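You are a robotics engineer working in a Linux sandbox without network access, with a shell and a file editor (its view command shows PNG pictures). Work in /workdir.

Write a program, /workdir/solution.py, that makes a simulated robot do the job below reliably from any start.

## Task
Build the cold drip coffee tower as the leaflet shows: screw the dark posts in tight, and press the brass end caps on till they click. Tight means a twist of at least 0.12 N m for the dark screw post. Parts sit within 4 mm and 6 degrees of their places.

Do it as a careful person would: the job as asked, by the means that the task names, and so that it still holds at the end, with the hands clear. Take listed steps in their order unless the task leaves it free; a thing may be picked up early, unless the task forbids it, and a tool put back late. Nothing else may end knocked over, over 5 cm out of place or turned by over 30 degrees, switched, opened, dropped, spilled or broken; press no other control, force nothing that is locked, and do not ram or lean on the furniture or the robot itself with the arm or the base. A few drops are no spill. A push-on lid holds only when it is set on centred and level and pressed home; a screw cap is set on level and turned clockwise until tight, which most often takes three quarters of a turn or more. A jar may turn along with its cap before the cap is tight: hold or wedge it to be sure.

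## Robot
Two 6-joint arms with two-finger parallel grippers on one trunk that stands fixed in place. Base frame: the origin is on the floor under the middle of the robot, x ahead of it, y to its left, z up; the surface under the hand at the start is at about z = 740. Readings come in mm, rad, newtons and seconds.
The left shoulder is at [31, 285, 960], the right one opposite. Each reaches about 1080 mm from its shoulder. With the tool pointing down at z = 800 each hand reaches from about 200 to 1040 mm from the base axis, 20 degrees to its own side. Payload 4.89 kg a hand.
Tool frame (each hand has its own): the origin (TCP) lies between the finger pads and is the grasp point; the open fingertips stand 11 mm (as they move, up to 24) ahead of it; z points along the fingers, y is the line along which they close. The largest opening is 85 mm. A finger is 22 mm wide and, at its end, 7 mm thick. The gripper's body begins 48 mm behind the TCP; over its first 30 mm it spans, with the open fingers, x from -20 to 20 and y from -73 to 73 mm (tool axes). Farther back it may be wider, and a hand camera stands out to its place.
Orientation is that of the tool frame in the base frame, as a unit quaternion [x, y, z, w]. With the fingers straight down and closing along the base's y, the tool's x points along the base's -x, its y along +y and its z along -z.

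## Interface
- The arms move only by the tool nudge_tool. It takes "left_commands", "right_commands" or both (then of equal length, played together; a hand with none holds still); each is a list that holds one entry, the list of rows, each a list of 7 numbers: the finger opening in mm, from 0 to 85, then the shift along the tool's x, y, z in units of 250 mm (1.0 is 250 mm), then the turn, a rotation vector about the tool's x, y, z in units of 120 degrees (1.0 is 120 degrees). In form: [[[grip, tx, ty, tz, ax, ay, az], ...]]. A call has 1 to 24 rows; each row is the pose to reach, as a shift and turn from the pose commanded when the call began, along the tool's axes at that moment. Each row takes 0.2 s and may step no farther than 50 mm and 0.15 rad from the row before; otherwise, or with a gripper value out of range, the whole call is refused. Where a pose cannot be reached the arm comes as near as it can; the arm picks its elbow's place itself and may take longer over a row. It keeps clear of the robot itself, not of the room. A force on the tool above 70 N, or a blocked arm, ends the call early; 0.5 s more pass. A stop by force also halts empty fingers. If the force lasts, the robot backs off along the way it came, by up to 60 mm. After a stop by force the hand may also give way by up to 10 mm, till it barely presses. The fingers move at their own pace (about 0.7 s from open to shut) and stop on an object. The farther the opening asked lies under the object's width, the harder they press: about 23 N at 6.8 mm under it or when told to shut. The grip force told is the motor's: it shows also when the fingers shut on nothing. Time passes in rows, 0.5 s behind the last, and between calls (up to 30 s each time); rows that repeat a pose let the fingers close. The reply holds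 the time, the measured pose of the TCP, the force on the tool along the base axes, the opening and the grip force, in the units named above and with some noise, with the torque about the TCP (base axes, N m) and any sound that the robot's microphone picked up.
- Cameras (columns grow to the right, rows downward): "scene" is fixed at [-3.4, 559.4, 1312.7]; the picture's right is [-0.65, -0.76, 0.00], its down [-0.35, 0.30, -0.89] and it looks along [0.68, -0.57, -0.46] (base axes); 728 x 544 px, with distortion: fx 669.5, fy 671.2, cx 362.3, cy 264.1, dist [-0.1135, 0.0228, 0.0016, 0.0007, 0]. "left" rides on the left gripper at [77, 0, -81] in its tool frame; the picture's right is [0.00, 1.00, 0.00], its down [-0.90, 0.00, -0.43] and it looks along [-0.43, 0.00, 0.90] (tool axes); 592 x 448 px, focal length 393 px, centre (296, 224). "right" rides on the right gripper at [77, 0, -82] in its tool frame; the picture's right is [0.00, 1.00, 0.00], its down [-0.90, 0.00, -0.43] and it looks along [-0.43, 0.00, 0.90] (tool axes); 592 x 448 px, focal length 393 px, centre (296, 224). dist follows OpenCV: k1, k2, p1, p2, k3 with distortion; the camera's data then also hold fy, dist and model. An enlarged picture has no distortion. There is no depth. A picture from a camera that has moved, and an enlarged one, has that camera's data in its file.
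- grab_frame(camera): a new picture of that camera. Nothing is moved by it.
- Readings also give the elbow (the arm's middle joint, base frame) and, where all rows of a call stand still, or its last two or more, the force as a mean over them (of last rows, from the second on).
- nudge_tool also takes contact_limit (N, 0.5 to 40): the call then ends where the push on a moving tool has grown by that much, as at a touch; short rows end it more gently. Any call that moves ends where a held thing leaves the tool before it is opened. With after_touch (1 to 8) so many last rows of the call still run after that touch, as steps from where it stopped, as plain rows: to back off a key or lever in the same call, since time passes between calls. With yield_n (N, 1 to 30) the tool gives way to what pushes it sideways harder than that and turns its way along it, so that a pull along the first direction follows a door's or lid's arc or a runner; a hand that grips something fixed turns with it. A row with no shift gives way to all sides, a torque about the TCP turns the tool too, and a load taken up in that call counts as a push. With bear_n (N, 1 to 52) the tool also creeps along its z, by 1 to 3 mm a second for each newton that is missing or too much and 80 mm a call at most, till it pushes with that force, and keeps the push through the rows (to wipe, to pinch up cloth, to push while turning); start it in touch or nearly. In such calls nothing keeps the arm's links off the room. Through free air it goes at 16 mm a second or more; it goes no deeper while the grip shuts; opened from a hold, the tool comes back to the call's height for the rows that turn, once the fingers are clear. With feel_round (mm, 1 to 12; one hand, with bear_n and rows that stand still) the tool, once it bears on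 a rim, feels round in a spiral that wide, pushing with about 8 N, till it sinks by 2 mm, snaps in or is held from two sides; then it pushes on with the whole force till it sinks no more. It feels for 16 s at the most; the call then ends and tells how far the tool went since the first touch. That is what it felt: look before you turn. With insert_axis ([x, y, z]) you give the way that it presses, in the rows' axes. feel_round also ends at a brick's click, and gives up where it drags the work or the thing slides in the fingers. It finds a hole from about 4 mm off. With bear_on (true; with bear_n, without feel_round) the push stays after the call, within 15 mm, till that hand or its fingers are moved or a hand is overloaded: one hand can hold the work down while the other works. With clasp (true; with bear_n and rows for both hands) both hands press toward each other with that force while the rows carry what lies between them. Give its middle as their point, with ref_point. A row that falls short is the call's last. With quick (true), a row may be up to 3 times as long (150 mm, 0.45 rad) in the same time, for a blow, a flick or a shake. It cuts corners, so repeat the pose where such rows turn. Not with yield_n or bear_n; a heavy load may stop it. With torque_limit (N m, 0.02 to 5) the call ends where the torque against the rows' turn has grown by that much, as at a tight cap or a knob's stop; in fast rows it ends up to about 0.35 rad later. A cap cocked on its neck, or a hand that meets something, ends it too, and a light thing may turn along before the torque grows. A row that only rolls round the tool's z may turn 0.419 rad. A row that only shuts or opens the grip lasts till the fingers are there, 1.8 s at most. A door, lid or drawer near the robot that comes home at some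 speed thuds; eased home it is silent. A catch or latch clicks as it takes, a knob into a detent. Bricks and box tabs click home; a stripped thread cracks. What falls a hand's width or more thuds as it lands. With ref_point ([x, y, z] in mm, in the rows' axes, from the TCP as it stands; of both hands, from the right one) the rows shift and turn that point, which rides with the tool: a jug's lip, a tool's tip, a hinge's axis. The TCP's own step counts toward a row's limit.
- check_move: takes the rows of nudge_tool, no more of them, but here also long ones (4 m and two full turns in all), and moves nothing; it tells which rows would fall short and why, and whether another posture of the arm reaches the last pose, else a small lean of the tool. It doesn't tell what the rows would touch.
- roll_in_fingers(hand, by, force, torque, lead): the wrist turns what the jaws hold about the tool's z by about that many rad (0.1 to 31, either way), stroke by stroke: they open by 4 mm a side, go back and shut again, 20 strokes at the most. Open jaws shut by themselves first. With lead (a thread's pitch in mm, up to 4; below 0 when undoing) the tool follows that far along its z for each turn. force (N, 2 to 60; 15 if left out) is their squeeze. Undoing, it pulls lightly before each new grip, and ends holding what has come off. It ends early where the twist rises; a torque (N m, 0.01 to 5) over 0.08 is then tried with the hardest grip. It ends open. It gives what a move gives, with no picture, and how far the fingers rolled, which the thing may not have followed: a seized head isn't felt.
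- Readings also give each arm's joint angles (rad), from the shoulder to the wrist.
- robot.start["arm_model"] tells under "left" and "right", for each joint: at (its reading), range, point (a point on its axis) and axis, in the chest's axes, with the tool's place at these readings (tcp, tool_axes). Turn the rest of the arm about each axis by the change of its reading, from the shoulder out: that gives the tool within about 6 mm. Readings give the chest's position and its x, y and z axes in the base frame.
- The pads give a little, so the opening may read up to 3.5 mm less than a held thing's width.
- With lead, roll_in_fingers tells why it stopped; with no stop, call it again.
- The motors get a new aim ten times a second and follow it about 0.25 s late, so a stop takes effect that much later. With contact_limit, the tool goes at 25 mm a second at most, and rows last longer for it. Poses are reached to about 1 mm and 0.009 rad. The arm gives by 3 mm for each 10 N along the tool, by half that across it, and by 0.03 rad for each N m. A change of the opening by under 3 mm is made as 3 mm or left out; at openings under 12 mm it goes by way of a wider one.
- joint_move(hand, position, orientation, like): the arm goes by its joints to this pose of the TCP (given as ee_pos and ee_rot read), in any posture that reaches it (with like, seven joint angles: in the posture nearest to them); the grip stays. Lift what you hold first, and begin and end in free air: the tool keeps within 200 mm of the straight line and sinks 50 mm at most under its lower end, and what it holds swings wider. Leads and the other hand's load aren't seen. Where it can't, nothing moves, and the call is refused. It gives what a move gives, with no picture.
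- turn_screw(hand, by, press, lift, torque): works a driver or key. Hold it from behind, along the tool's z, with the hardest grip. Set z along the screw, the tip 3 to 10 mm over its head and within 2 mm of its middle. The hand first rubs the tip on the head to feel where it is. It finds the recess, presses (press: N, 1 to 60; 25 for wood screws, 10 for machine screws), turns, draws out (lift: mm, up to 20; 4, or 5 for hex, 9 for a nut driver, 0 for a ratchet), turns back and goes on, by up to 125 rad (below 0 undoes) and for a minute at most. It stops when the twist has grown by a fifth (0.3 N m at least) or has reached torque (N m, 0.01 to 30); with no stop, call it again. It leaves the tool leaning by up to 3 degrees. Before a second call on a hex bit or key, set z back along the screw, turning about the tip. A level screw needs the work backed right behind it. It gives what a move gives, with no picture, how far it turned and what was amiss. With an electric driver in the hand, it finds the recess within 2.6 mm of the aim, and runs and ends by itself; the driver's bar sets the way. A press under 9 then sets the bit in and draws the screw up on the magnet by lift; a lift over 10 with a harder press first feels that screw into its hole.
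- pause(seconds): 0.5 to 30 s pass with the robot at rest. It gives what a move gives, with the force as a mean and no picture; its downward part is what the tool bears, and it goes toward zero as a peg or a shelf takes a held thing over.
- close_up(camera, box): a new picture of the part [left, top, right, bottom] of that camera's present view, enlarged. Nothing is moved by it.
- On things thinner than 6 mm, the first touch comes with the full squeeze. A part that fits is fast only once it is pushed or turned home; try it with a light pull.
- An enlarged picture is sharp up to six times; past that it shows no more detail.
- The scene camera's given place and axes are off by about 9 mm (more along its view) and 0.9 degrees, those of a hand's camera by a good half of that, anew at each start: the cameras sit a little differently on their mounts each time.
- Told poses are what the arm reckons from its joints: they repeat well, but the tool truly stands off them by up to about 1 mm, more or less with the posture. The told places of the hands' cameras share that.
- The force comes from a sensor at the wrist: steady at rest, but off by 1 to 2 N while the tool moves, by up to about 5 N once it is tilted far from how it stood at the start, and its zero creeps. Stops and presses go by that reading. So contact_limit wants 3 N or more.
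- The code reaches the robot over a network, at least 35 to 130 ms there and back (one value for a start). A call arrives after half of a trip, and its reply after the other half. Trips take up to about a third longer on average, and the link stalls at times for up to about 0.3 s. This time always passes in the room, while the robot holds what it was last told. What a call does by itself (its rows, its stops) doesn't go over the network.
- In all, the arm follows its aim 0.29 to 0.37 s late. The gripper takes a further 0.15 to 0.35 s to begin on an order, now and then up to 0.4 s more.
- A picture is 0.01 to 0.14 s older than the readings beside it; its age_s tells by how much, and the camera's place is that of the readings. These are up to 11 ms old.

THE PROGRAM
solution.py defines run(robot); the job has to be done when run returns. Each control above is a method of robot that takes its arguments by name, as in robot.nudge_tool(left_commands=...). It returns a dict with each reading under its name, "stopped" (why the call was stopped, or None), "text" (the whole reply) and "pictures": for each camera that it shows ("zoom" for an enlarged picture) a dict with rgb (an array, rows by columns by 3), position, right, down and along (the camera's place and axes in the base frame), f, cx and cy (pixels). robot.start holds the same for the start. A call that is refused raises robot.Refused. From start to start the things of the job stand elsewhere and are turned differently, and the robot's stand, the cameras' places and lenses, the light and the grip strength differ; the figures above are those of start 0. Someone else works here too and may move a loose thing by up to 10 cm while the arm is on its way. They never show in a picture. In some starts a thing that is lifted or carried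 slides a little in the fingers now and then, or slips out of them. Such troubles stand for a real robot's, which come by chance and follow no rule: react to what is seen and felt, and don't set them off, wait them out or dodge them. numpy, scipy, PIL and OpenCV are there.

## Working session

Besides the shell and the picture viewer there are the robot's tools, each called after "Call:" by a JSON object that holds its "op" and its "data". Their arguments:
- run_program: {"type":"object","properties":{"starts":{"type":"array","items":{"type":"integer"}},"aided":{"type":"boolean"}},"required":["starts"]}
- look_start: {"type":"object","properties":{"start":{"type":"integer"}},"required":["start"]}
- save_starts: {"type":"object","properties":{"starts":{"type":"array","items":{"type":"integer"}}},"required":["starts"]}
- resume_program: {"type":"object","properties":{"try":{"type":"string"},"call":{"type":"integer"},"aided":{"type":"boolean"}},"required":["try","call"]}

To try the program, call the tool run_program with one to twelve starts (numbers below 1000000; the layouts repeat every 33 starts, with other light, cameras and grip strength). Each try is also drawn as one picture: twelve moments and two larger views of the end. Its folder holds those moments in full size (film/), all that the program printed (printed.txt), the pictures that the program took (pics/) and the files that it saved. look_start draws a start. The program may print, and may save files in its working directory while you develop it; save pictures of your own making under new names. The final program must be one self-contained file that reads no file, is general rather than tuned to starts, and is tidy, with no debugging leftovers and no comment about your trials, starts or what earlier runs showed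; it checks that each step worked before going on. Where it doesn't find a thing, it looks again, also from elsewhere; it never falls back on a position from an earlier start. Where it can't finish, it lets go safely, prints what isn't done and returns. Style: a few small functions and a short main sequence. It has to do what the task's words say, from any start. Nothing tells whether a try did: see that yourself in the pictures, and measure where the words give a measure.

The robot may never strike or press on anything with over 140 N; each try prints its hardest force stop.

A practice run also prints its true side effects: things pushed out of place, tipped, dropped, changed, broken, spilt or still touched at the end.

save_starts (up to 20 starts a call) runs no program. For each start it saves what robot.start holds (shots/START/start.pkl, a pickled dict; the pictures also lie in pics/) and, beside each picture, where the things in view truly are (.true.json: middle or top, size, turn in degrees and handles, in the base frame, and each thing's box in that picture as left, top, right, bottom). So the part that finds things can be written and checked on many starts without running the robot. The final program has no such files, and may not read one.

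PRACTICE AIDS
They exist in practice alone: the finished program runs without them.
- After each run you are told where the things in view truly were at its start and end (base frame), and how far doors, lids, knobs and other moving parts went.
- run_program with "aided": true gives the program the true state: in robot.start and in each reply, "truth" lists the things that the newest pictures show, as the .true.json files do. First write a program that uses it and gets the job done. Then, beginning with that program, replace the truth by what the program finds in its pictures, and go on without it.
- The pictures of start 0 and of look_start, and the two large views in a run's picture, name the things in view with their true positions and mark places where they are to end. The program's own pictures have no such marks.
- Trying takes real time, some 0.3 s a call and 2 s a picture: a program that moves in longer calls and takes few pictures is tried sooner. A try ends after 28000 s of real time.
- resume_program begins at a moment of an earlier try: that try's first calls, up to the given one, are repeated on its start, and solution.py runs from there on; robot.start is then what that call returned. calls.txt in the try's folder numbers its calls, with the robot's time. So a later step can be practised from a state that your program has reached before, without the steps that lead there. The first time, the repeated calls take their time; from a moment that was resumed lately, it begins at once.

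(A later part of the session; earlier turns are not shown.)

```bash
cd /workdir; ls; ls dev; wc -l dev/p*.py; cat mk.sh; cat dev/p1_geometry.py dev/p2_*.py
```

```text
__pycache__
dev
ed.py
lg.sh
mk.sh
mont.py
pics
runs
shots
sl.sh
solution.py
start0
truth.py
worlds
hooks.py
lib0.py
m1.py
m2.py
mkworld.py
off.py
old_p3.py
p1_geometry.py
p2_kinds.py
p3_vision.py
p4_search.py
p5_arm.py
p6_plan.py
p7_task.py
t_b.py
t_bat.py
t_cal.py
t_cz.py
t_find.py
t_fing.py
t_holds.py
t_leaf.py
t_plan.py
t_prof.py
t_survey.py
util.py
v.py
x_resume.py
x_survey.py
   69 dev/p1_geometry.py
  231 dev/p2_kinds.py
  247 dev/p3_vision.py
  158 dev/p4_search.py
  133 dev/p5_arm.py
  233 dev/p6_plan.py
  399 dev/p7_task.py
 1470 total
#!/bin/bash
# mk.sh [extra files...] : dev build ; mk.sh final : clean build
cd /workdir
if [ "$1" = final ]; then cat dev/p[1-7]_*.py > solution.py; else cat dev/p[1-7]_*.py dev/hooks.py "$@" > solution.py; fi
python -m py_compile solution.py && wc -l solution.py
"""Builds the cold drip coffee tower of the leaflet with two arms and their hand cameras.

Lengths are in mm and angles in rad. A pose is a 4 x 4 matrix in the robot's base frame.
A part's own frame has its origin under the middle of the part and z up along its axis.
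"""
from collections import Counter, namedtuple
from copy import copy
from functools import lru_cache
from itertools import product

import cv2
import numpy as np
from scipy import ndimage
from scipy.spatial.transform import Rotation

DEG = np.pi / 180
UP = np.array([0.0, 0.0, 1.0])
TABLE = 740.0


# ---------------------------------------------------------------- poses

def pose(shift=(0, 0, 0), turn=(0, 0, 0)):
    """The pose with that origin and that rotation vector."""
    T = np.eye(4)
    T[:3, :3] = cv2.Rodrigues(np.array(turn, float))[0]
    T[:3, 3] = shift
    return T


def upright(x, y, z, yaw=0.0):
    return pose((x, y, z), (0, 0, yaw))


def inv(T):
    return np.linalg.inv(T)


def apply(T, points):
    return np.asarray(points, float) @ T[:3, :3].T + T[:3, 3]


def moved(T, shift):
    """The pose T shifted along the base axes."""
    return pose(shift) @ T


def turn_of(T):
    return Rotation.from_matrix(T[:3, :3]).as_rotvec()


def yaw_of(T):
    return np.arctan2(T[1, 0], T[0, 0])


def tilt_of(T):
    return np.arccos(np.clip(T[2, 2], -1, 1))


def norm(v):
    return np.linalg.norm(v, axis=-1)


def unit(v):
    return v / np.maximum(norm(v), 1e-9)[..., None]


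def wrap(angle, period=2 * np.pi):
    return (angle + period / 2) % period - period / 2

# ---------------------------------------------------------------- the kit

def ring(x, y, z, radius, count):
    """Points on a level circle and their tangents."""
    a = (np.arange(count) + 0.5) * 2 * np.pi / count
    return np.c_[x + radius * np.cos(a), y + radius * np.sin(a), z + 0 * a], np.c_[-np.sin(a), np.cos(a), 0 * a]


def line(start, end, step):
    """Points on a straight line and their tangents."""
    count = int(norm(end - start) / step) + 1
    t = (np.arange(count)[:, None] + 0.5) / count
    return start + t * (end - start), np.tile(unit(end - start), (count, 1))


def stack(curves):
    return [np.concatenate(column) for column in zip(*curves)]


class Round:
    """A turned part, given by (radius, height) pairs from its foot to its top.

    bands: the heights between which it may be gripped. hollow: radius and depth of its mouth.
    tilts: the angles in degrees at which it comes to rest when it has fallen over.
    mirror: the height up to which it mirrors the table and so has no colour of its own.
    """

    def __init__(self, name, colours, profile, bands, tilts, hollow=None, mirror=-np.inf):
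        self.name, self.colours, self.bands, self.hollow, self.mirror = name, colours, bands, hollow, mirror
        self.rests, self.tilts = [(0, TABLE)], [0, *tilts]
        self.r, self.z = np.array(profile, float).T
        self.height = self.z[-1]
        self.middle = UP * self.height / 2
        self.size = np.hypot(self.r.max(), self.height / 2)
        self.levels = np.unique(np.r_[self.z[1:] - 0.02, self.z[:-1] + 0.02, np.arange(0.5, self.height, 2)])
        self.hull = stack([ring(0, 0, z, r, 16) for r, z in profile])[0]
        slopes = np.arctan2(np.diff(np.r_[0, self.z, self.height]), np.diff(np.r_[0, self.r, 0]))
        self.creases = self.z[abs(np.diff(slopes)) > 32 * DEG]

    def yaws(self, tilt):
        return np.arange(0, 360, 360 if tilt % 180 == 0 else 15) * DEG

    def radius_at(self, z):
        return np.interp(z, self.z + 1e-6 * np.arange(len(self.z)), self.r, left=0, right=0)

    def gap(self, points):
        """Distance from points in the part's frame to the part."""
        r, z = np.hypot(points[..., 0], points[..., 1]), points[..., 2]
        best = np.full(r.shape, np.inf)
        for r0, z0, r1, z1 in zip(np.r_[0, self.r], np.r_[0, self.z], np.r_[self.r, 0], np.r_[self.z, self.height]):
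            t = np.clip(((r - r0) * (r1 - r0) + (z - z0) * (z1 - z0)) / ((r1 - r0) ** 2 + (z1 - z0) ** 2), 0, 1)
            best = np.minimum(best, (r - r0 - t * (r1 - r0)) ** 2 + (z - z0 - t * (z1 - z0)) ** 2)
        gap = np.sqrt(best) * np.where(r < self.radius_at(z), -1, 1)
        if self.hollow:
            to_wall = np.hypot(self.hollow[0] - r, np.maximum(z - self.height, 0))
            gap = np.where(r < self.hollow[0], np.maximum(gap, np.minimum(to_wall, z - self.height + self.hollow[1])), gap)
        return gap

    def balls(self):
        """Balls (x, y, z, radius) that fill out the part's skin."""
        balls = []
        for z in np.linspace(4, self.height - 4, int(self.height / 11) + 2):
            r = self.radius_at(np.array([z - 3, z, z + 3])).max()
            size = min(r if r < 12 else 6, z, self.height - z)
            points = ring(0, 0, z, r - size, 1 if r == size else int(4 + r / 4))[0]
            balls.append(np.c_[points, np.full(len(points), size)])
        return np.vstack(balls)

    def cuts(self, points, eye):
        """For the sight lines to these points: whether the part lies before the point, and anywhere on the line."""
        way = points - eye
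        t = (self.levels - eye[2]) / np.where(abs(way[:, 2:]) < 1e-6, 1e-6, way[:, 2:])
        t = np.c_[t, -(way[:, :2] @ eye[:2]) / np.maximum(norm(way[:, :2]) ** 2, 1e-9)]
        x, y, z = (eye[k] + t * way[:, k:k + 1] for k in range(3))
        r = np.hypot(x, y)
        hit = r < self.radius_at(z) - 0.25
        solid = (r > self.hollow[0] + 0.25) | (z < self.height - self.hollow[1] - 0.25) if self.hollow else True
        return (hit & solid & (t < 1)).any(1), hit.any(1)

    def hides(self, points, eye):
        return self.cuts(points, eye)[0] & (self.colours[0] != 'glass')

    def edges(self, eye):
        """The edges seen from eye: points, tangents, and which of them belong to the outline."""
        mouth = [(self.hollow[0], self.height)] if self.hollow else []
        curves = [ring(0, 0, z, r, int(10 + 1.3 * r)) for r, z in [*zip(self.r, self.z), *mouth]]
        away, bearing = max(norm(eye[:2]), 1e-6), np.arctan2(eye[1], eye[0])
        for r0, z0, r1, z1 in zip(self.r, self.z, self.r[1:], self.z[1:]):
            cosine = (r0 + (r1 - r0) * (eye[2] - z0) / (z1 - z0)) / away if z1 - z0 > 1 else 2
            for a in bearing + np.arccos(cosine) * np.array([-1, 1]) if abs(cosine) < 1 else ():
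                curves.append(line(*np.array([[r * np.cos(a), r * np.sin(a), z] for r, z in ((r0, z0), (r1, z1))]), 4))
        points, tangents = stack(curves)
        hidden, inner = self.cuts(points, eye)
        if self.colours[0] == 'glass':
            seen = ~inner | (points[:, 2] == self.height)
        else:
            seen = ~hidden & (~inner | np.isin(points[:, 2], self.creases))
        return points[seen], tangents[seen], (~inner & (points[:, 2] > self.mirror))[seen]


class Slab:
    """A board with round holes (x, y, radius) in its top; through is the radius of an open hole in its middle."""

    def __init__(self, name, colours, box, holes=(), through=0, rest=(0, TABLE)):
        self.name, self.colours, self.holes, self.through = name, colours, holes, through
        self.rests, self.tilts, self.mirror = [rest], [rest[0]], -np.inf
        self.half, self.height = np.array(box) / 2, box[2]
        self.middle = UP * self.height / 2
        self.size = norm(self.half)
        self.hull = np.vstack([self.corners(0), self.corners(self.height)])

    def yaws(self, tilt):
        return np.arange(-90, 90, 6) * DEG if abs(tilt) < 45 else [0.0]

    def corners(self, z, inset=0.0):
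        a, b = self.half[:2] - inset
        return np.array([[a, b, z], [-a, b, z], [-a, -b, z], [a, -b, z]])

    def border(self, z, inset, step):
        corners = self.corners(z, inset)
        return stack([line(p, q, step) for p, q in zip(corners, np.roll(corners, -1, 0))])

    def gap(self, points):
        q = abs(points - self.middle) - self.half
        gap = norm(np.maximum(q, 0)) + np.minimum(q.max(-1), 0)
        inside = self.through - norm(points[..., :2])
        return np.where(inside > 0, np.hypot(inside, np.maximum(q[..., 2], 0)), gap)

    def balls(self):
        points = np.vstack([self.corners(5, 4), self.border(5, 5, 14)[0], self.border(5, 28, 18)[0]])
        return np.c_[points, np.full(len(points), 5.0)]

    def hides(self, points, eye):
        hidden = np.zeros(len(points), bool)
        for z in (0.5, self.height - 0.5):
            t = (z - eye[2]) / (points[:, 2:] - eye[2] + 1e-9)
            hidden |= (t[:, 0] > 0) & (t[:, 0] < 0.998) & (self.gap(eye + t * (points - eye)) < 0)
        return hidden

    def edges(self, eye):
        rim = self.border(self.height, 0, 9)
        points, tangents = stack([rim] + [ring(x, y, self.height, r, int(10 + 0.9 * r)) for x, y, r in self.holes])
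        return points, tangents, np.arange(len(points)) < len(rim[0])


CORNERS = np.array([[72, 45], [-72, 45], [-72, -45], [72, -45]], float)

BASE = Slab('base', ('dark',), (190, 130, 20), [(0, 0, 33.3)] + [(x, y, r) for x, y in CORNERS for r in (4.2, 7.5)])
PLATE = Slab('plate', ('dark',), (184, 124, 10), [(0, 0, 21.9)] + [(x, y, 5.6) for x, y in CORNERS], 22, (0, TABLE + 14))
BATTEN = Slab('batten', ('pale',), (12, 120, 14))
RACK = Slab('rack', ('pale', 'dark'), (236, 116, 20))
STAND = Slab('stand', ('pale',), (184, 92, 46), [(-44, 0, 22), (44, 0, 22)])
LEAFLET = Slab('leaflet', ('white',), (297, 420, 4), rest=(-60, TABLE))

DARK_POST = Round('dark post', ('dark', 'brass'), [
    (3, 0), (4, 2), (4, 8), (11, 8), (11, 112), (10, 113), (4.9, 113), (4.9, 134), (3, 138)], [(50, 113)], [90])
PALE_POST = Round('pale post', ('pale', 'brass'), [
    (11, 0), (11, 136), (4.9, 136), (4.9, 153), (3, 157)], [(70, 136)], [90])
CARAFE = Round('carafe', ('glass',), [
    (27.5, 0), (31.8, 4), (31.8, 46), (24.5, 63.5), (26.2, 76)], [(4, 47)], [90, 101, 180])
FUNNEL = Round('funnel', ('glass',), [
    (4.3, 0), (5, 9), (16, 17), (20.7, 22), (20.7, 30), (28, 30), (28, 86)], [(30, 86)], [53, 92, 180], (26, 52))
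BASKET = Round('basket', ('steel', 'coffee'), [(20, 0), (23.8, 4), (24, 70)], [(4, 70)], [90, 180], (22, 10), 54)
SCREEN = Round('screen', ('brass',), [(19, 0), (20, 1), (20, 3), (6, 3), (6, 23)], [(3, 23), (0, 3)], [125, 180])
CAP = Round('cap', ('brass',), [
    (10.1, 0), (10.1, 12), (11.2, 16), (11.2, 18.6), (9.9, 20.8), (6, 24), (0.5, 25)], [(0, 21)], [86, 146, 180])
GLOBE = Round('globe', ('glass',), [
    (3, 0), (3, 6), (7, 6), (7, 20), (21, 28), (21, 38), (27, 38), (34.7, 52), (38.6, 60), (41, 75), (39.5, 89),
    (34.8, 101), (26.7, 111), (27, 126)], [(110, 126)], [59, 85, 109, 180], (24.5, 20))
LID = Round('lid', ('pale',), [
    (21.3, 0), (23, 2), (23, 8), (29, 8), (29, 13.5), (7.8, 15), (7.8, 24), (11, 28.5), (9.7, 35)],
    [(24, 35), (8, 14)], [137, 180])

# What is on the table, in the order in which it is looked for.
BOARDS = [PLATE, PLATE, BASE]
KIT = BOARDS + [LEAFLET, RACK] + 4 * [DARK_POST, PALE_POST] + [STAND, BASKET, CARAFE, GLOBE, FUNNEL, LID, SCREEN] + 4 * [CAP]

# The places on a holder where a part may stand, in the holder's frame.
PEGS = [(x, y) for x in (-84, -28, 28, 84) for y in (-30, 30)]
PERCHES = {
    (DARK_POST, RACK): [(x, y, 12) for x, y in PEGS], (PALE_POST, RACK): [(x, y, 20) for x, y in PEGS],
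    (GLOBE, STAND): [(-44, 0, 8), (44, 0, 8)], (FUNNEL, STAND): [(-44, 0, 16), (44, 0, 16)],
    (FUNNEL, BASE): [(0, 0, 16)],
}

# The leaflet's steps: the part, where it goes on the base, and the height of its foot above the base's.
MIDDLE = [(0, 0)]
STEPS = [
    (DARK_POST, CORNERS, 12), (CARAFE, MIDDLE, 16), (PLATE, MIDDLE, 125), (FUNNEL, MIDDLE, 105),
    (BASKET, MIDDLE, 139), (SCREEN, MIDDLE, 199), (PALE_POST, CORNERS, 135), (PLATE, MIDDLE, 271),
    (CAP, CORNERS, 281), (GLOBE, MIDDLE, 240), (LID, MIDDLE, 358),
]


class Thing:
    """Something in the room: its kind and where it was last seen."""

    def __init__(self, kind, where):
        self.kind, self.pose = kind, where

    @property
    def middle(self):
        return apply(self.pose, self.kind.middle)

    def gap(self, points):
        return self.kind.gap(apply(inv(self.pose), points))

    def balls(self):
        balls = self.kind.balls()
        return np.c_[apply(self.pose, balls[:, :3]), balls[:, 3]]

    def edges(self, eye):
        """Points, tangents, a point just inside each, and which belong to the outline."""
        points, tangents, outline = self.kind.edges(apply(inv(self.pose), eye))
        inside = points * [0, 0, 0.96] + 0.04 * self.kind.middle
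        return apply(self.pose, points), tangents @ self.pose[:3, :3].T, apply(self.pose, inside), outline

    def hides(self, points, eye):
        """Which of the points it hides from eye."""
        near = norm(np.cross(unit(points - eye), self.middle - eye)) < self.kind.size
        if near.any():
            back = inv(self.pose)
            near[near] = self.kind.hides(apply(back, points[near]), apply(back, eye))
        return near


def resting(kind, x, y, level, tilt=0.0, yaw=0.0):
    """The pose with the part's middle over (x, y), its top leaning towards yaw and its lowest point on that level."""
    T = upright(0, 0, 0, yaw) @ pose(turn=(0, tilt, 0))
    return moved(T, [*([x, y] - apply(T, kind.middle)[:2]), level - apply(T, kind.hull)[:, 2].min()])
```

```bash
cd /workdir; cat dev/p3_*.py dev/p4_*.py
```

```text
# ---------------------------------------------------------------- pictures

def ramp(x, low, high):
    return np.clip((x - low) / (high - low), 0, 1)


# How much a pixel looks like each material. u, v and l are the logs of its red over green,
# its blue over green and its brightness, each less that of the table.
COLOURS = {
    'table': lambda u, v, l: ramp(np.hypot(u, v), 0.055, 0.03),
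    'glass': lambda u, v, l: ramp(v - u, 0.02, 0.05) * ramp(u, 0.09, 0.05) * ramp(l, -0.9, -0.6),
    'dark': lambda u, v, l: ramp(u, 0.22, 0.32) * ramp(l, -0.3, -0.48) * ramp(v, -0.5, -0.38),
    'pale': lambda u, v, l: ramp(u, 0.17, 0.26) * ramp(l, -0.65, -0.45) * ramp(v, -0.5, -0.38) * ramp(v, -0.1, -0.17),
    'brass': lambda u, v, l: ramp(v, -0.3, -0.45),
    'coffee': lambda u, v, l: ramp(u, 0.18, 0.28) * ramp(v, -0.1, -0.05) * ramp(l, -0.6, -0.8),
    'steel': lambda u, v, l: ramp(u, 0.02, 0.05) * ramp(u, 0.3, 0.22) * ramp(v, 0.0, 0.03),
    'white': lambda u, v, l: ramp(u, 0.06, 0.1) * ramp(u, 0.3, 0.22) * ramp(v, -0.04, 0.0) * ramp(l, -0.4, -0.2),
}


def sample(image, pixels):
    pixels = np.clip(pixels, -9000, 9000).astype(np.float32)
    return cv2.remap(image, pixels[..., 0], pixels[..., 1], cv2.INTER_LINEAR)


def camera_pose(picture):
    axes = np.c_[picture['right'], picture['down'], picture['along']]
    return pose(picture['position'], Rotation.from_matrix(axes).as_rotvec())


class View:
    """One picture of a hand's camera."""

    def __init__(self, hand, picture):
        self.hand, self.width, self.told = hand, hand.width, camera_pose(picture)
        self.tool = self.told @ inv(hand.mount)
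        self.f, self.centre = picture['f'], np.array([picture['cx'], picture['cy']]) - 0.5
        rgb = cv2.GaussianBlur(picture['rgb'].astype(np.float32), (0, 0), 1.0)
        self.vivid = 2 * rgb - rgb.mean(2, keepdims=True)
        red, green, blue = cv2.split(np.log(rgb + 6))
        self.chroma = np.dstack([cv2.blur(red - green, (3, 3)), cv2.blur(blue - green, (3, 3)), green])
        self.maps = {}

    @property
    def pose(self):
        return self.told @ self.hand.mount_error

    def pixels(self, points):
        points = apply(inv(self.pose), points)
        return self.centre + self.f * points[..., :2] / np.maximum(points[..., 2:], 1.0)

    def cover(self, shapes, margin=1):
        """1 where the picture shows any of these convex shapes, each given by its corners."""
        mask = np.zeros(self.chroma.shape[:2], np.float32)
        for corners in shapes:
            if apply(inv(self.pose), corners)[:, 2].max() > 1:
                hull = cv2.convexHull(np.clip(self.pixels(corners), -30000, 30000).astype(np.int32))
                cv2.fillConvexPoly(mask, hull, 1)
        return cv2.dilate(mask, np.ones((2 * margin + 1,) * 2))

    def clear(self):
        """1 where the picture is not covered by the hand's own fingers."""
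        if 'clear' not in self.maps:
            y, tip = self.width / 2, finger_tip(self.width)
            boxes = (((-12, 12), (y - 1, y + 14), (tip + 1, -40)), ((-19, 19), (y - 2, y + 34), (tip - 34, -60)))
            self.maps['clear'] = 1 - self.cover(apply(self.tool, [(a, side * b, c) for a in xs for b in ys for c in zs])
                                                for xs, ys, zs in boxes for side in (-1, 1))
        return self.maps['clear']

    def colour(self, names):
        """From 0 to 1, how much each pixel looks like one of these materials."""
        if names not in self.maps:
            u, v, l = cv2.split(self.chroma - self.hand.table_tint)
            table = l[np.hypot(u, v) < 0.03]
            l = l - (np.percentile(table, 60) if table.size > 3000 else 0)
            self.maps[names] = np.max([COLOURS[name](u, v, l) for name in names], 0).astype(np.float32) * self.clear()
        return self.maps[names]


def table_tint(views):
    """The table's colour as one camera sees it: the commonest in the middle of the workplace."""
    middle = [(x, y, TABLE) for x in (560, 1000) for y in (-500, 500)]
    seen = np.vstack([v.chroma[v.cover([middle]) * v.clear() > 0] for v in views])
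    count, *bins = np.histogram2d(*seen[:, :2].T, 150, [(-1.5, 1.5)] * 2)
    peak = np.unravel_index(ndimage.gaussian_filter(count, 0.7).argmax(), count.shape)
    tint = np.array([b[i] + 0.01 for b, i in zip(bins, peak)])
    for _ in range(3):
        tint = np.median(seen[norm(seen[:, :2] - tint[:2]) < 0.04], 0)
    return tint


# ---------------------------------------------------------------- fitting edges to pictures

class Edges:
    """A thing's edges in one picture, and what the picture shows across each of them."""

    def __init__(self, thing, view, screens):
        self.view, self.colours, eye = view, thing.kind.colours, view.pose[:3, 3]
        points, tangents, inside, outline = thing.edges(eye)
        at = view.pixels(points)
        seen = (at > 4).all(1) & (at < np.array(view.chroma.shape[1::-1]) - 5).all(1)
        seen &= sample(view.clear(), at[None])[0] > 0.5
        for screen in screens:
            if screen is not thing and seen.any():
                seen[seen] = ~screen.hides(points[seen], eye)
        self.points, self.at, self.outline = points[seen], at[seen], outline[seen]
        self.along = unit(view.pixels(self.points + 0.1 * tangents[seen]) - self.at)
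        self.normal = self.along[:, ::-1] * [1, -1]
        self.normal *= np.where(self.shift(inside[seen]) > 0, -1, 1)[:, None]
        self.gradient = np.stack([10 * self.shift(self.points + step) for step in np.eye(3) / 10], 1)

    def shift(self, points):
        """How far outward the edges would lie, in pixels, if they were at these points."""
        return ((self.view.pixels(points) - self.at) * self.normal).sum(1)

    def slopes(self, pivot):
        """How far they move outward with a shift along each base axis, and a turn about each through the pivot."""
        return np.c_[self.gradient, np.cross(self.points - pivot, self.gradient)]

    def across(self, image, offsets):
        line = self.at[:, None] + offsets[..., None] * self.normal[:, None]
        return sum(sample(image, line + k * self.along[:, None]) for k in (-1.5, 0, 1.5)) / 3

    def steps(self, offsets, view=None):
        """The strength of the picture's edge at each offset."""
        vivid = (view or self.view).vivid
        return norm(self.across(vivid, offsets + 1) - self.across(vivid, offsets - 1))

    def pattern(self, view, motion):
        """What that picture shows across the edges, were they moved so."""
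        g = self.steps(self.shift(self.points + motion)[:, None] + np.arange(-8.0, 9), view)
        g = g / (g + 12)
        return g - g.mean(1, keepdims=True)

    def nearest(self, window):
        """The offset of the best edge within the window, and whether there is one."""
        offsets = np.arange(-window - 1, window + 1.1, 0.5)
        g = self.steps(offsets)
        peaks = (g[:, 1:-1] >= g[:, 2:]) & (g[:, 1:-1] >= g[:, :-2])
        i = 1 + np.argmax(peaks * np.sqrt(g[:, 1:-1]) * np.exp(-(offsets[1:-1] / window) ** 2), 1)
        a, b, c = (g[np.arange(len(i)), i + k] for k in (-1, 0, 1))
        between_samples = np.clip((a - c) / (2 * (a - 2 * b + c) - 1e-6), -0.5, 0.5)
        return offsets[i] + 0.5 * between_samples, (b > 3.5) & (b >= np.maximum(a, c))

    def contrast(self, offsets):
        """How much more of the thing's colour lies inside its outline than outside, were it at each offset."""
        colour, depth = self.view.colour(self.colours), 1 + 1.5 * norm(self.gradient)[:, None]
        return (self.across(colour, offsets - depth) - self.across(colour, offsets + depth)) * self.outline[:, None]

    def evidence(self, offsets):
        g = self.steps(offsets)
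        return g / (g + 12) + 0.7 * self.contrast(offsets)


def edges_in(group, views, screens):
    edges = [Edges(thing, view, screens) for thing in group for view in views]
    return [e for e in edges if len(e.points) > 5]


def displace(group, pivot, motion):
    """Shifts the things and turns them about the pivot, both along the base axes."""
    for thing in group:
        thing.pose = pose(pivot + motion[:3], motion[3:]) @ pose(-pivot) @ thing.pose


def sliding(reach, turn=0.0, rise=0.0):
    """The motions left to a thing that rests on something level."""
    motions = np.diag([reach, reach, rise, 0, 0, turn])
    return motions[norm(motions) > 0]


def scan(group, views, screens, freedom, pivot, count=15):
    """Tries every mix of the motions in freedom; moves the group by the one that agrees best, and gives its score."""
    mixes = np.stack(np.meshgrid(*[np.linspace(-1, 1, count)] * len(freedom)), -1).reshape(-1, len(freedom))
    total, points = np.zeros(len(mixes)), 10
    for e in edges_in(group, views, screens):
        slope = e.slopes(pivot) @ freedom.T
        span = int(min(abs(slope).sum(1).max(), 250)) + 2
        evidence = e.evidence(np.arange(-span, span + 1.0))
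        evidence = ndimage.maximum_filter1d(evidence, 1 + 2 * int(np.median(norm(slope)) / count), 1)
        index = np.clip(np.rint(mixes @ slope.T).astype(int) + span, 0, 2 * span)
        total += evidence[np.arange(len(slope)), index].sum(1)
        points += len(slope)
    scores = total / points - 0.01 * norm(mixes) ** 2
    displace(group, pivot, mixes[scores.argmax()] @ freedom)
    return scores.max()


def robust_step(slope, miss, so_far, softness):
    """The least-squares step that ignores stray edges and, weakly, keeps each unknown near its first guess."""
    step, trust = np.zeros(slope.shape[1]), 10.0
    for _ in range(6):
        weighted = slope.T / (1 + ((miss - slope @ step) / softness) ** 2)
        step = np.linalg.solve(weighted @ slope + trust * np.eye(len(step)), weighted @ miss - trust * so_far)
    return step


def refine(group, views, screens, freedom, pivot):
    """Moves the group onto the nearest edges."""
    mix = np.zeros(len(freedom))
    for window in (4, 3, 2):
        edges = edges_in(group, views, screens)
        if not edges:
            break
        miss, found = stack([e.nearest(window) for e in edges])
        slope = np.vstack([e.slopes(pivot) for e in edges]) @ freedom.T
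        step = robust_step(slope[found], miss[found], mix, window / 3)
        mix += step
        displace(group, pivot, step @ freedom)


def fit(group, views, screens, freedom, pivot=None):
    pivot = group[0].middle if pivot is None else pivot
    scan(group, views, screens, freedom[:3], pivot)
    refine(group, views, screens, freedom, pivot)


def calibrate(hand, views, boards, screens):
    """Finds how the hand's camera truly sits on its mount, from boards seen in several pictures."""
    sizes, freedom = np.diag([8, 8, 8, DEG, DEG, DEG]), sliding(30, 10 * DEG)
    unknowns = np.zeros(6 + 3 * len(boards))
    for window in (0, 0, 6, 4, 3, 2, 2):
        rows, misses = [], []
        for k, board in enumerate(boards):
            for e in edges_in([board], views, screens):
                if window:
                    miss, found = e.nearest(window)
                else:
                    copy = Thing(board.kind, board.pose)
                    scan([copy], [e.view], [], sliding(16, rise=20), copy.middle, 17)
                    miss, found = e.shift(e.points + copy.middle - board.middle), np.full(len(e.at), len(e.at) > 80)
                row, camera = np.zeros((len(miss), len(unknowns))), e.view.pose
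                row[:, :6] = -e.slopes(camera[:3, 3]) @ np.kron(np.eye(2), camera[:3, :3]) @ sizes
                row[:, 6 + 3 * k:9 + 3 * k] = e.slopes(board.middle) @ freedom.T
                rows.append(row[found])
                misses.append(miss[found])
        if not rows:
            return
        step = robust_step(np.vstack(rows), np.concatenate(misses), unknowns, (window or 9) / 3)
        unknowns += step
        hand.mount_error = hand.mount_error @ pose(*np.split(sizes @ step[:6], 2))
        for board, mix in zip(boards, step[6:].reshape(-1, 3)):
            displace([board], board.middle, mix @ freedom)
    for view in views:
        view.maps.clear()


# ---------------------------------------------------------------- searching the table

SEEN, FOUND, SURE = 0.25, 0.35, 0.45     # matches that confirm a thing, that find one, and that end the search
CELL = 4.0
GRID_CORNER, GRID_SIZE = np.array([360.0, -860.0]), (220, 420)


def layer(views, images, z):
    """The means of a colour and of bare table over a level grid at that height; rows run along y, columns along x."""
    grid = np.array([[CELL, 0, GRID_CORNER[0]], [0, CELL, GRID_CORNER[1]], [0, 0, z], [0, 0, 1]])
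    total = np.zeros((*GRID_SIZE[::-1], 3), np.float32)
    for view, image in zip(views, images):
        lens = np.c_[np.diag([view.f, view.f, 0])[:, :2], [*view.centre, 1]]
        total += cv2.warpPerspective(image, lens @ (inv(view.pose) @ grid)[:3], GRID_SIZE,
                                     flags=cv2.INTER_LINEAR | cv2.WARP_INVERSE_MAP)
    return [total[..., k] / (total[..., 2] + 0.4) for k in (0, 1)]


def signs_in(view, colour):
    return cv2.blur(np.dstack([colour, view.colour(('table',)), view.clear()]), (3, 3))


def table_top(views):
    """The corners of the table."""
    green = layer(views, [signs_in(v, v.clear()) for v in views], TABLE)[1] > 0.4
    green = ndimage.binary_opening(green, iterations=2)
    labels = ndimage.label(green)[0]
    cells = np.argwhere(labels == np.bincount(labels[green]).argmax())[:, ::-1]
    return np.c_[GRID_CORNER + CELL * cv2.boxPoints(cv2.minAreaRect(cells.astype(np.float32))), np.full(4, TABLE)]


def unexplained(kind, view, table, known):
    """The kind's colour where neither the floor nor a known thing accounts for it."""
    alike = [t for t in known if {*t.kind.colours} & {*kind.colours} or t.kind is LEAFLET]
    free = 1 - view.cover([apply(t.pose, t.kind.hull) for t in alike], 2)
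    if {'dark', 'pale', 'white', 'steel'} & {*kind.colours}:
        free *= view.cover([table])
    return view.colour(kind.colours) * free


def probes(kind):
    """Points just inside the part and points just outside it."""
    points = np.random.default_rng(0).uniform(kind.hull.min(0) - 12, kind.hull.max(0) + 12, (9000, 3))
    points = points[points[:, 2] > kind.mirror]
    gap, count = kind.gap(points), int(40 + kind.size / 2)
    return points[(gap > -7) & (gap < -1)][:count], points[(gap > 5) & (gap < 12)][:2 * count]


def likely_places(kind, views, table, known, rests, count):
    """The poses at which the part's shape fits its colour best; rests are pairs of tilt and height of the support."""
    signs = [signs_in(view, unexplained(kind, view, table, known)) for view in views]
    layers, places, (inner, outer), pad = {}, [], probes(kind), 70
    on_table = cv2.fillConvexPoly(np.zeros(GRID_SIZE[::-1]), np.int32((table[:, :2] - GRID_CORNER) / CELL), 1)
    on_table = ndimage.binary_dilation(on_table, iterations=4)

    def mean_over(points, side):
        total = np.zeros(GRID_SIZE[::-1], np.float32)
        for x, y, z in np.rint(points / CELL).astype(int):
            if z not in layers:
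                colour, bare = layer(views, signs, z * CELL)
                layers[z] = np.pad(colour - 2 * bare, pad), np.pad(colour, pad)
            total += layers[z][side][pad + y:pad + y + GRID_SIZE[1], pad + x:pad + x + GRID_SIZE[0]]
        return total / len(points)

    for tilt, level in rests:
        for yaw in kind.yaws(tilt):
            T = resting(kind, 0, 0, level, tilt * DEG, yaw)
            around = apply(T, outer)
            around = around[(around[:, 2] > level) & (around[:, 2] < apply(T, kind.hull)[:, 2].max())]
            score = np.where(on_table, mean_over(apply(T, inner), 0) - mean_over(around, 1), -9)
            for _ in range(3 if len(kind.yaws(tilt)) > 1 else 8):
                row, column = np.unravel_index(score.argmax(), score.shape)
                places.append((score[row, column], moved(T, [*(GRID_CORNER + CELL * np.array([column, row])), 0])))
                cv2.circle(score, (int(column), int(row)), 5, -9, -1)
    return [T for _, T in sorted(places, key=lambda place: -place[0])[:count]]


def facing(thing, views, count=6):
    """The views that show the thing best."""
    def off_centre(view):
        at = view.pixels(thing.middle)
        return norm(at - view.centre + [0, 40]) + 300 * (1 - sample(view.clear(), at[None, None])[0, 0])
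    return sorted(views, key=off_centre)[:count]


def leeway(thing, reach):
    """The small motions by which a resting thing may differ from a guess."""
    if isinstance(thing.kind, Slab):
        return sliding(reach * max(1, thing.kind.size / 100), 7 * DEG)
    if abs(thing.pose[2, 2]) > 0.99:
        return sliding(reach)
    return np.vstack([sliding(reach, 12 * DEG, 3.0), [0, 0, 0, *thing.pose[:3, 1] * 6 * DEG]])


def match(group, views, screens):
    """How well the pictures show the things just there: about 0.7 if clearly, under 0.2 if not, nan if out of sight."""
    scores = []
    for e in edges_in(group, views, screens):
        miss, found = e.nearest(2)
        sharp, depth = found & (abs(miss) < 1.2), 1 + 2 * norm(e.gradient)[:, None]
        inside = e.across(e.view.colour(e.colours), -depth) - e.across(e.view.colour(('table',)), -depth)
        outside = e.across(e.view.colour(e.colours), depth)
        scores.append(0.6 * sharp + 0.4 * np.where(e.outline, (inside - outside)[:, 0], sharp))
    count = sum(map(len, scores))
    return np.concatenate(scores).sum() / (count + 10) if count > 25 else np.nan


def follow(group, views, screens, freedom, pivot=None):
    """Fits the group where the pictures show it, and gives the match; where they don't, it is left as it was."""
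    before = [thing.pose for thing in group]
    fit(group, views, screens, freedom, pivot)
    score = match(group, views, screens)
    if not score > SEEN:
        for thing, T in zip(group, before):
            thing.pose = T
    return score


def perches(kind, things):
    return [t.pose @ pose(place) for t in things for place in PERCHES.get((kind, t.kind), ())]


def guesses(kind, views, table, known, hints):
    """Lists of poses at which one more part of that kind may be, the likeliest list first."""
    yield hints + perches(kind, known)
    yield likely_places(kind, views, table, known, kind.rests, 20)
    yield likely_places(kind, views, table, known, [(tilt, TABLE) for tilt in kind.tilts], 90)
    tops = {round(t.pose[2, 3] + t.kind.height) for t in known if t.kind in (BASE, PLATE, RACK, STAND)}
    yield likely_places(kind, views, table, known, list(product(kind.tilts, tops)), 120)


def has_room(thing, known):
    return all(norm(thing.middle - other.middle) > 18 and other.gap(thing.middle) > 1 for other in known)


def best_of(kind, poses, views, known):
    """The match of the best of these guesses once it is fitted, and that thing."""
    things = [t for t in (Thing(kind, T) for T in poses) if has_room(t, known)]
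    things.sort(key=lambda t: -scan([t], facing(t, views, 4), known, leeway(t, 8)[:3], t.middle, 11))
    best = 0.0, None
    for thing in things[:5]:
        near = facing(thing, views)
        fit([thing], near, known, leeway(thing, 5))
        score = match([thing], near, known)
        best = (score, thing) if score > best[0] and has_room(thing, known) else best
    return best


def find(kind, views, table, known, hints):
    """One more part of that kind than those known, or None if the pictures show none."""
    best = FOUND, None
    for poses in guesses(kind, views, table, known, hints):
        best = max(best, best_of(kind, poses, views, known), key=lambda found: found[0])
        if best[0] > SURE:
            break
    return best[1]
```

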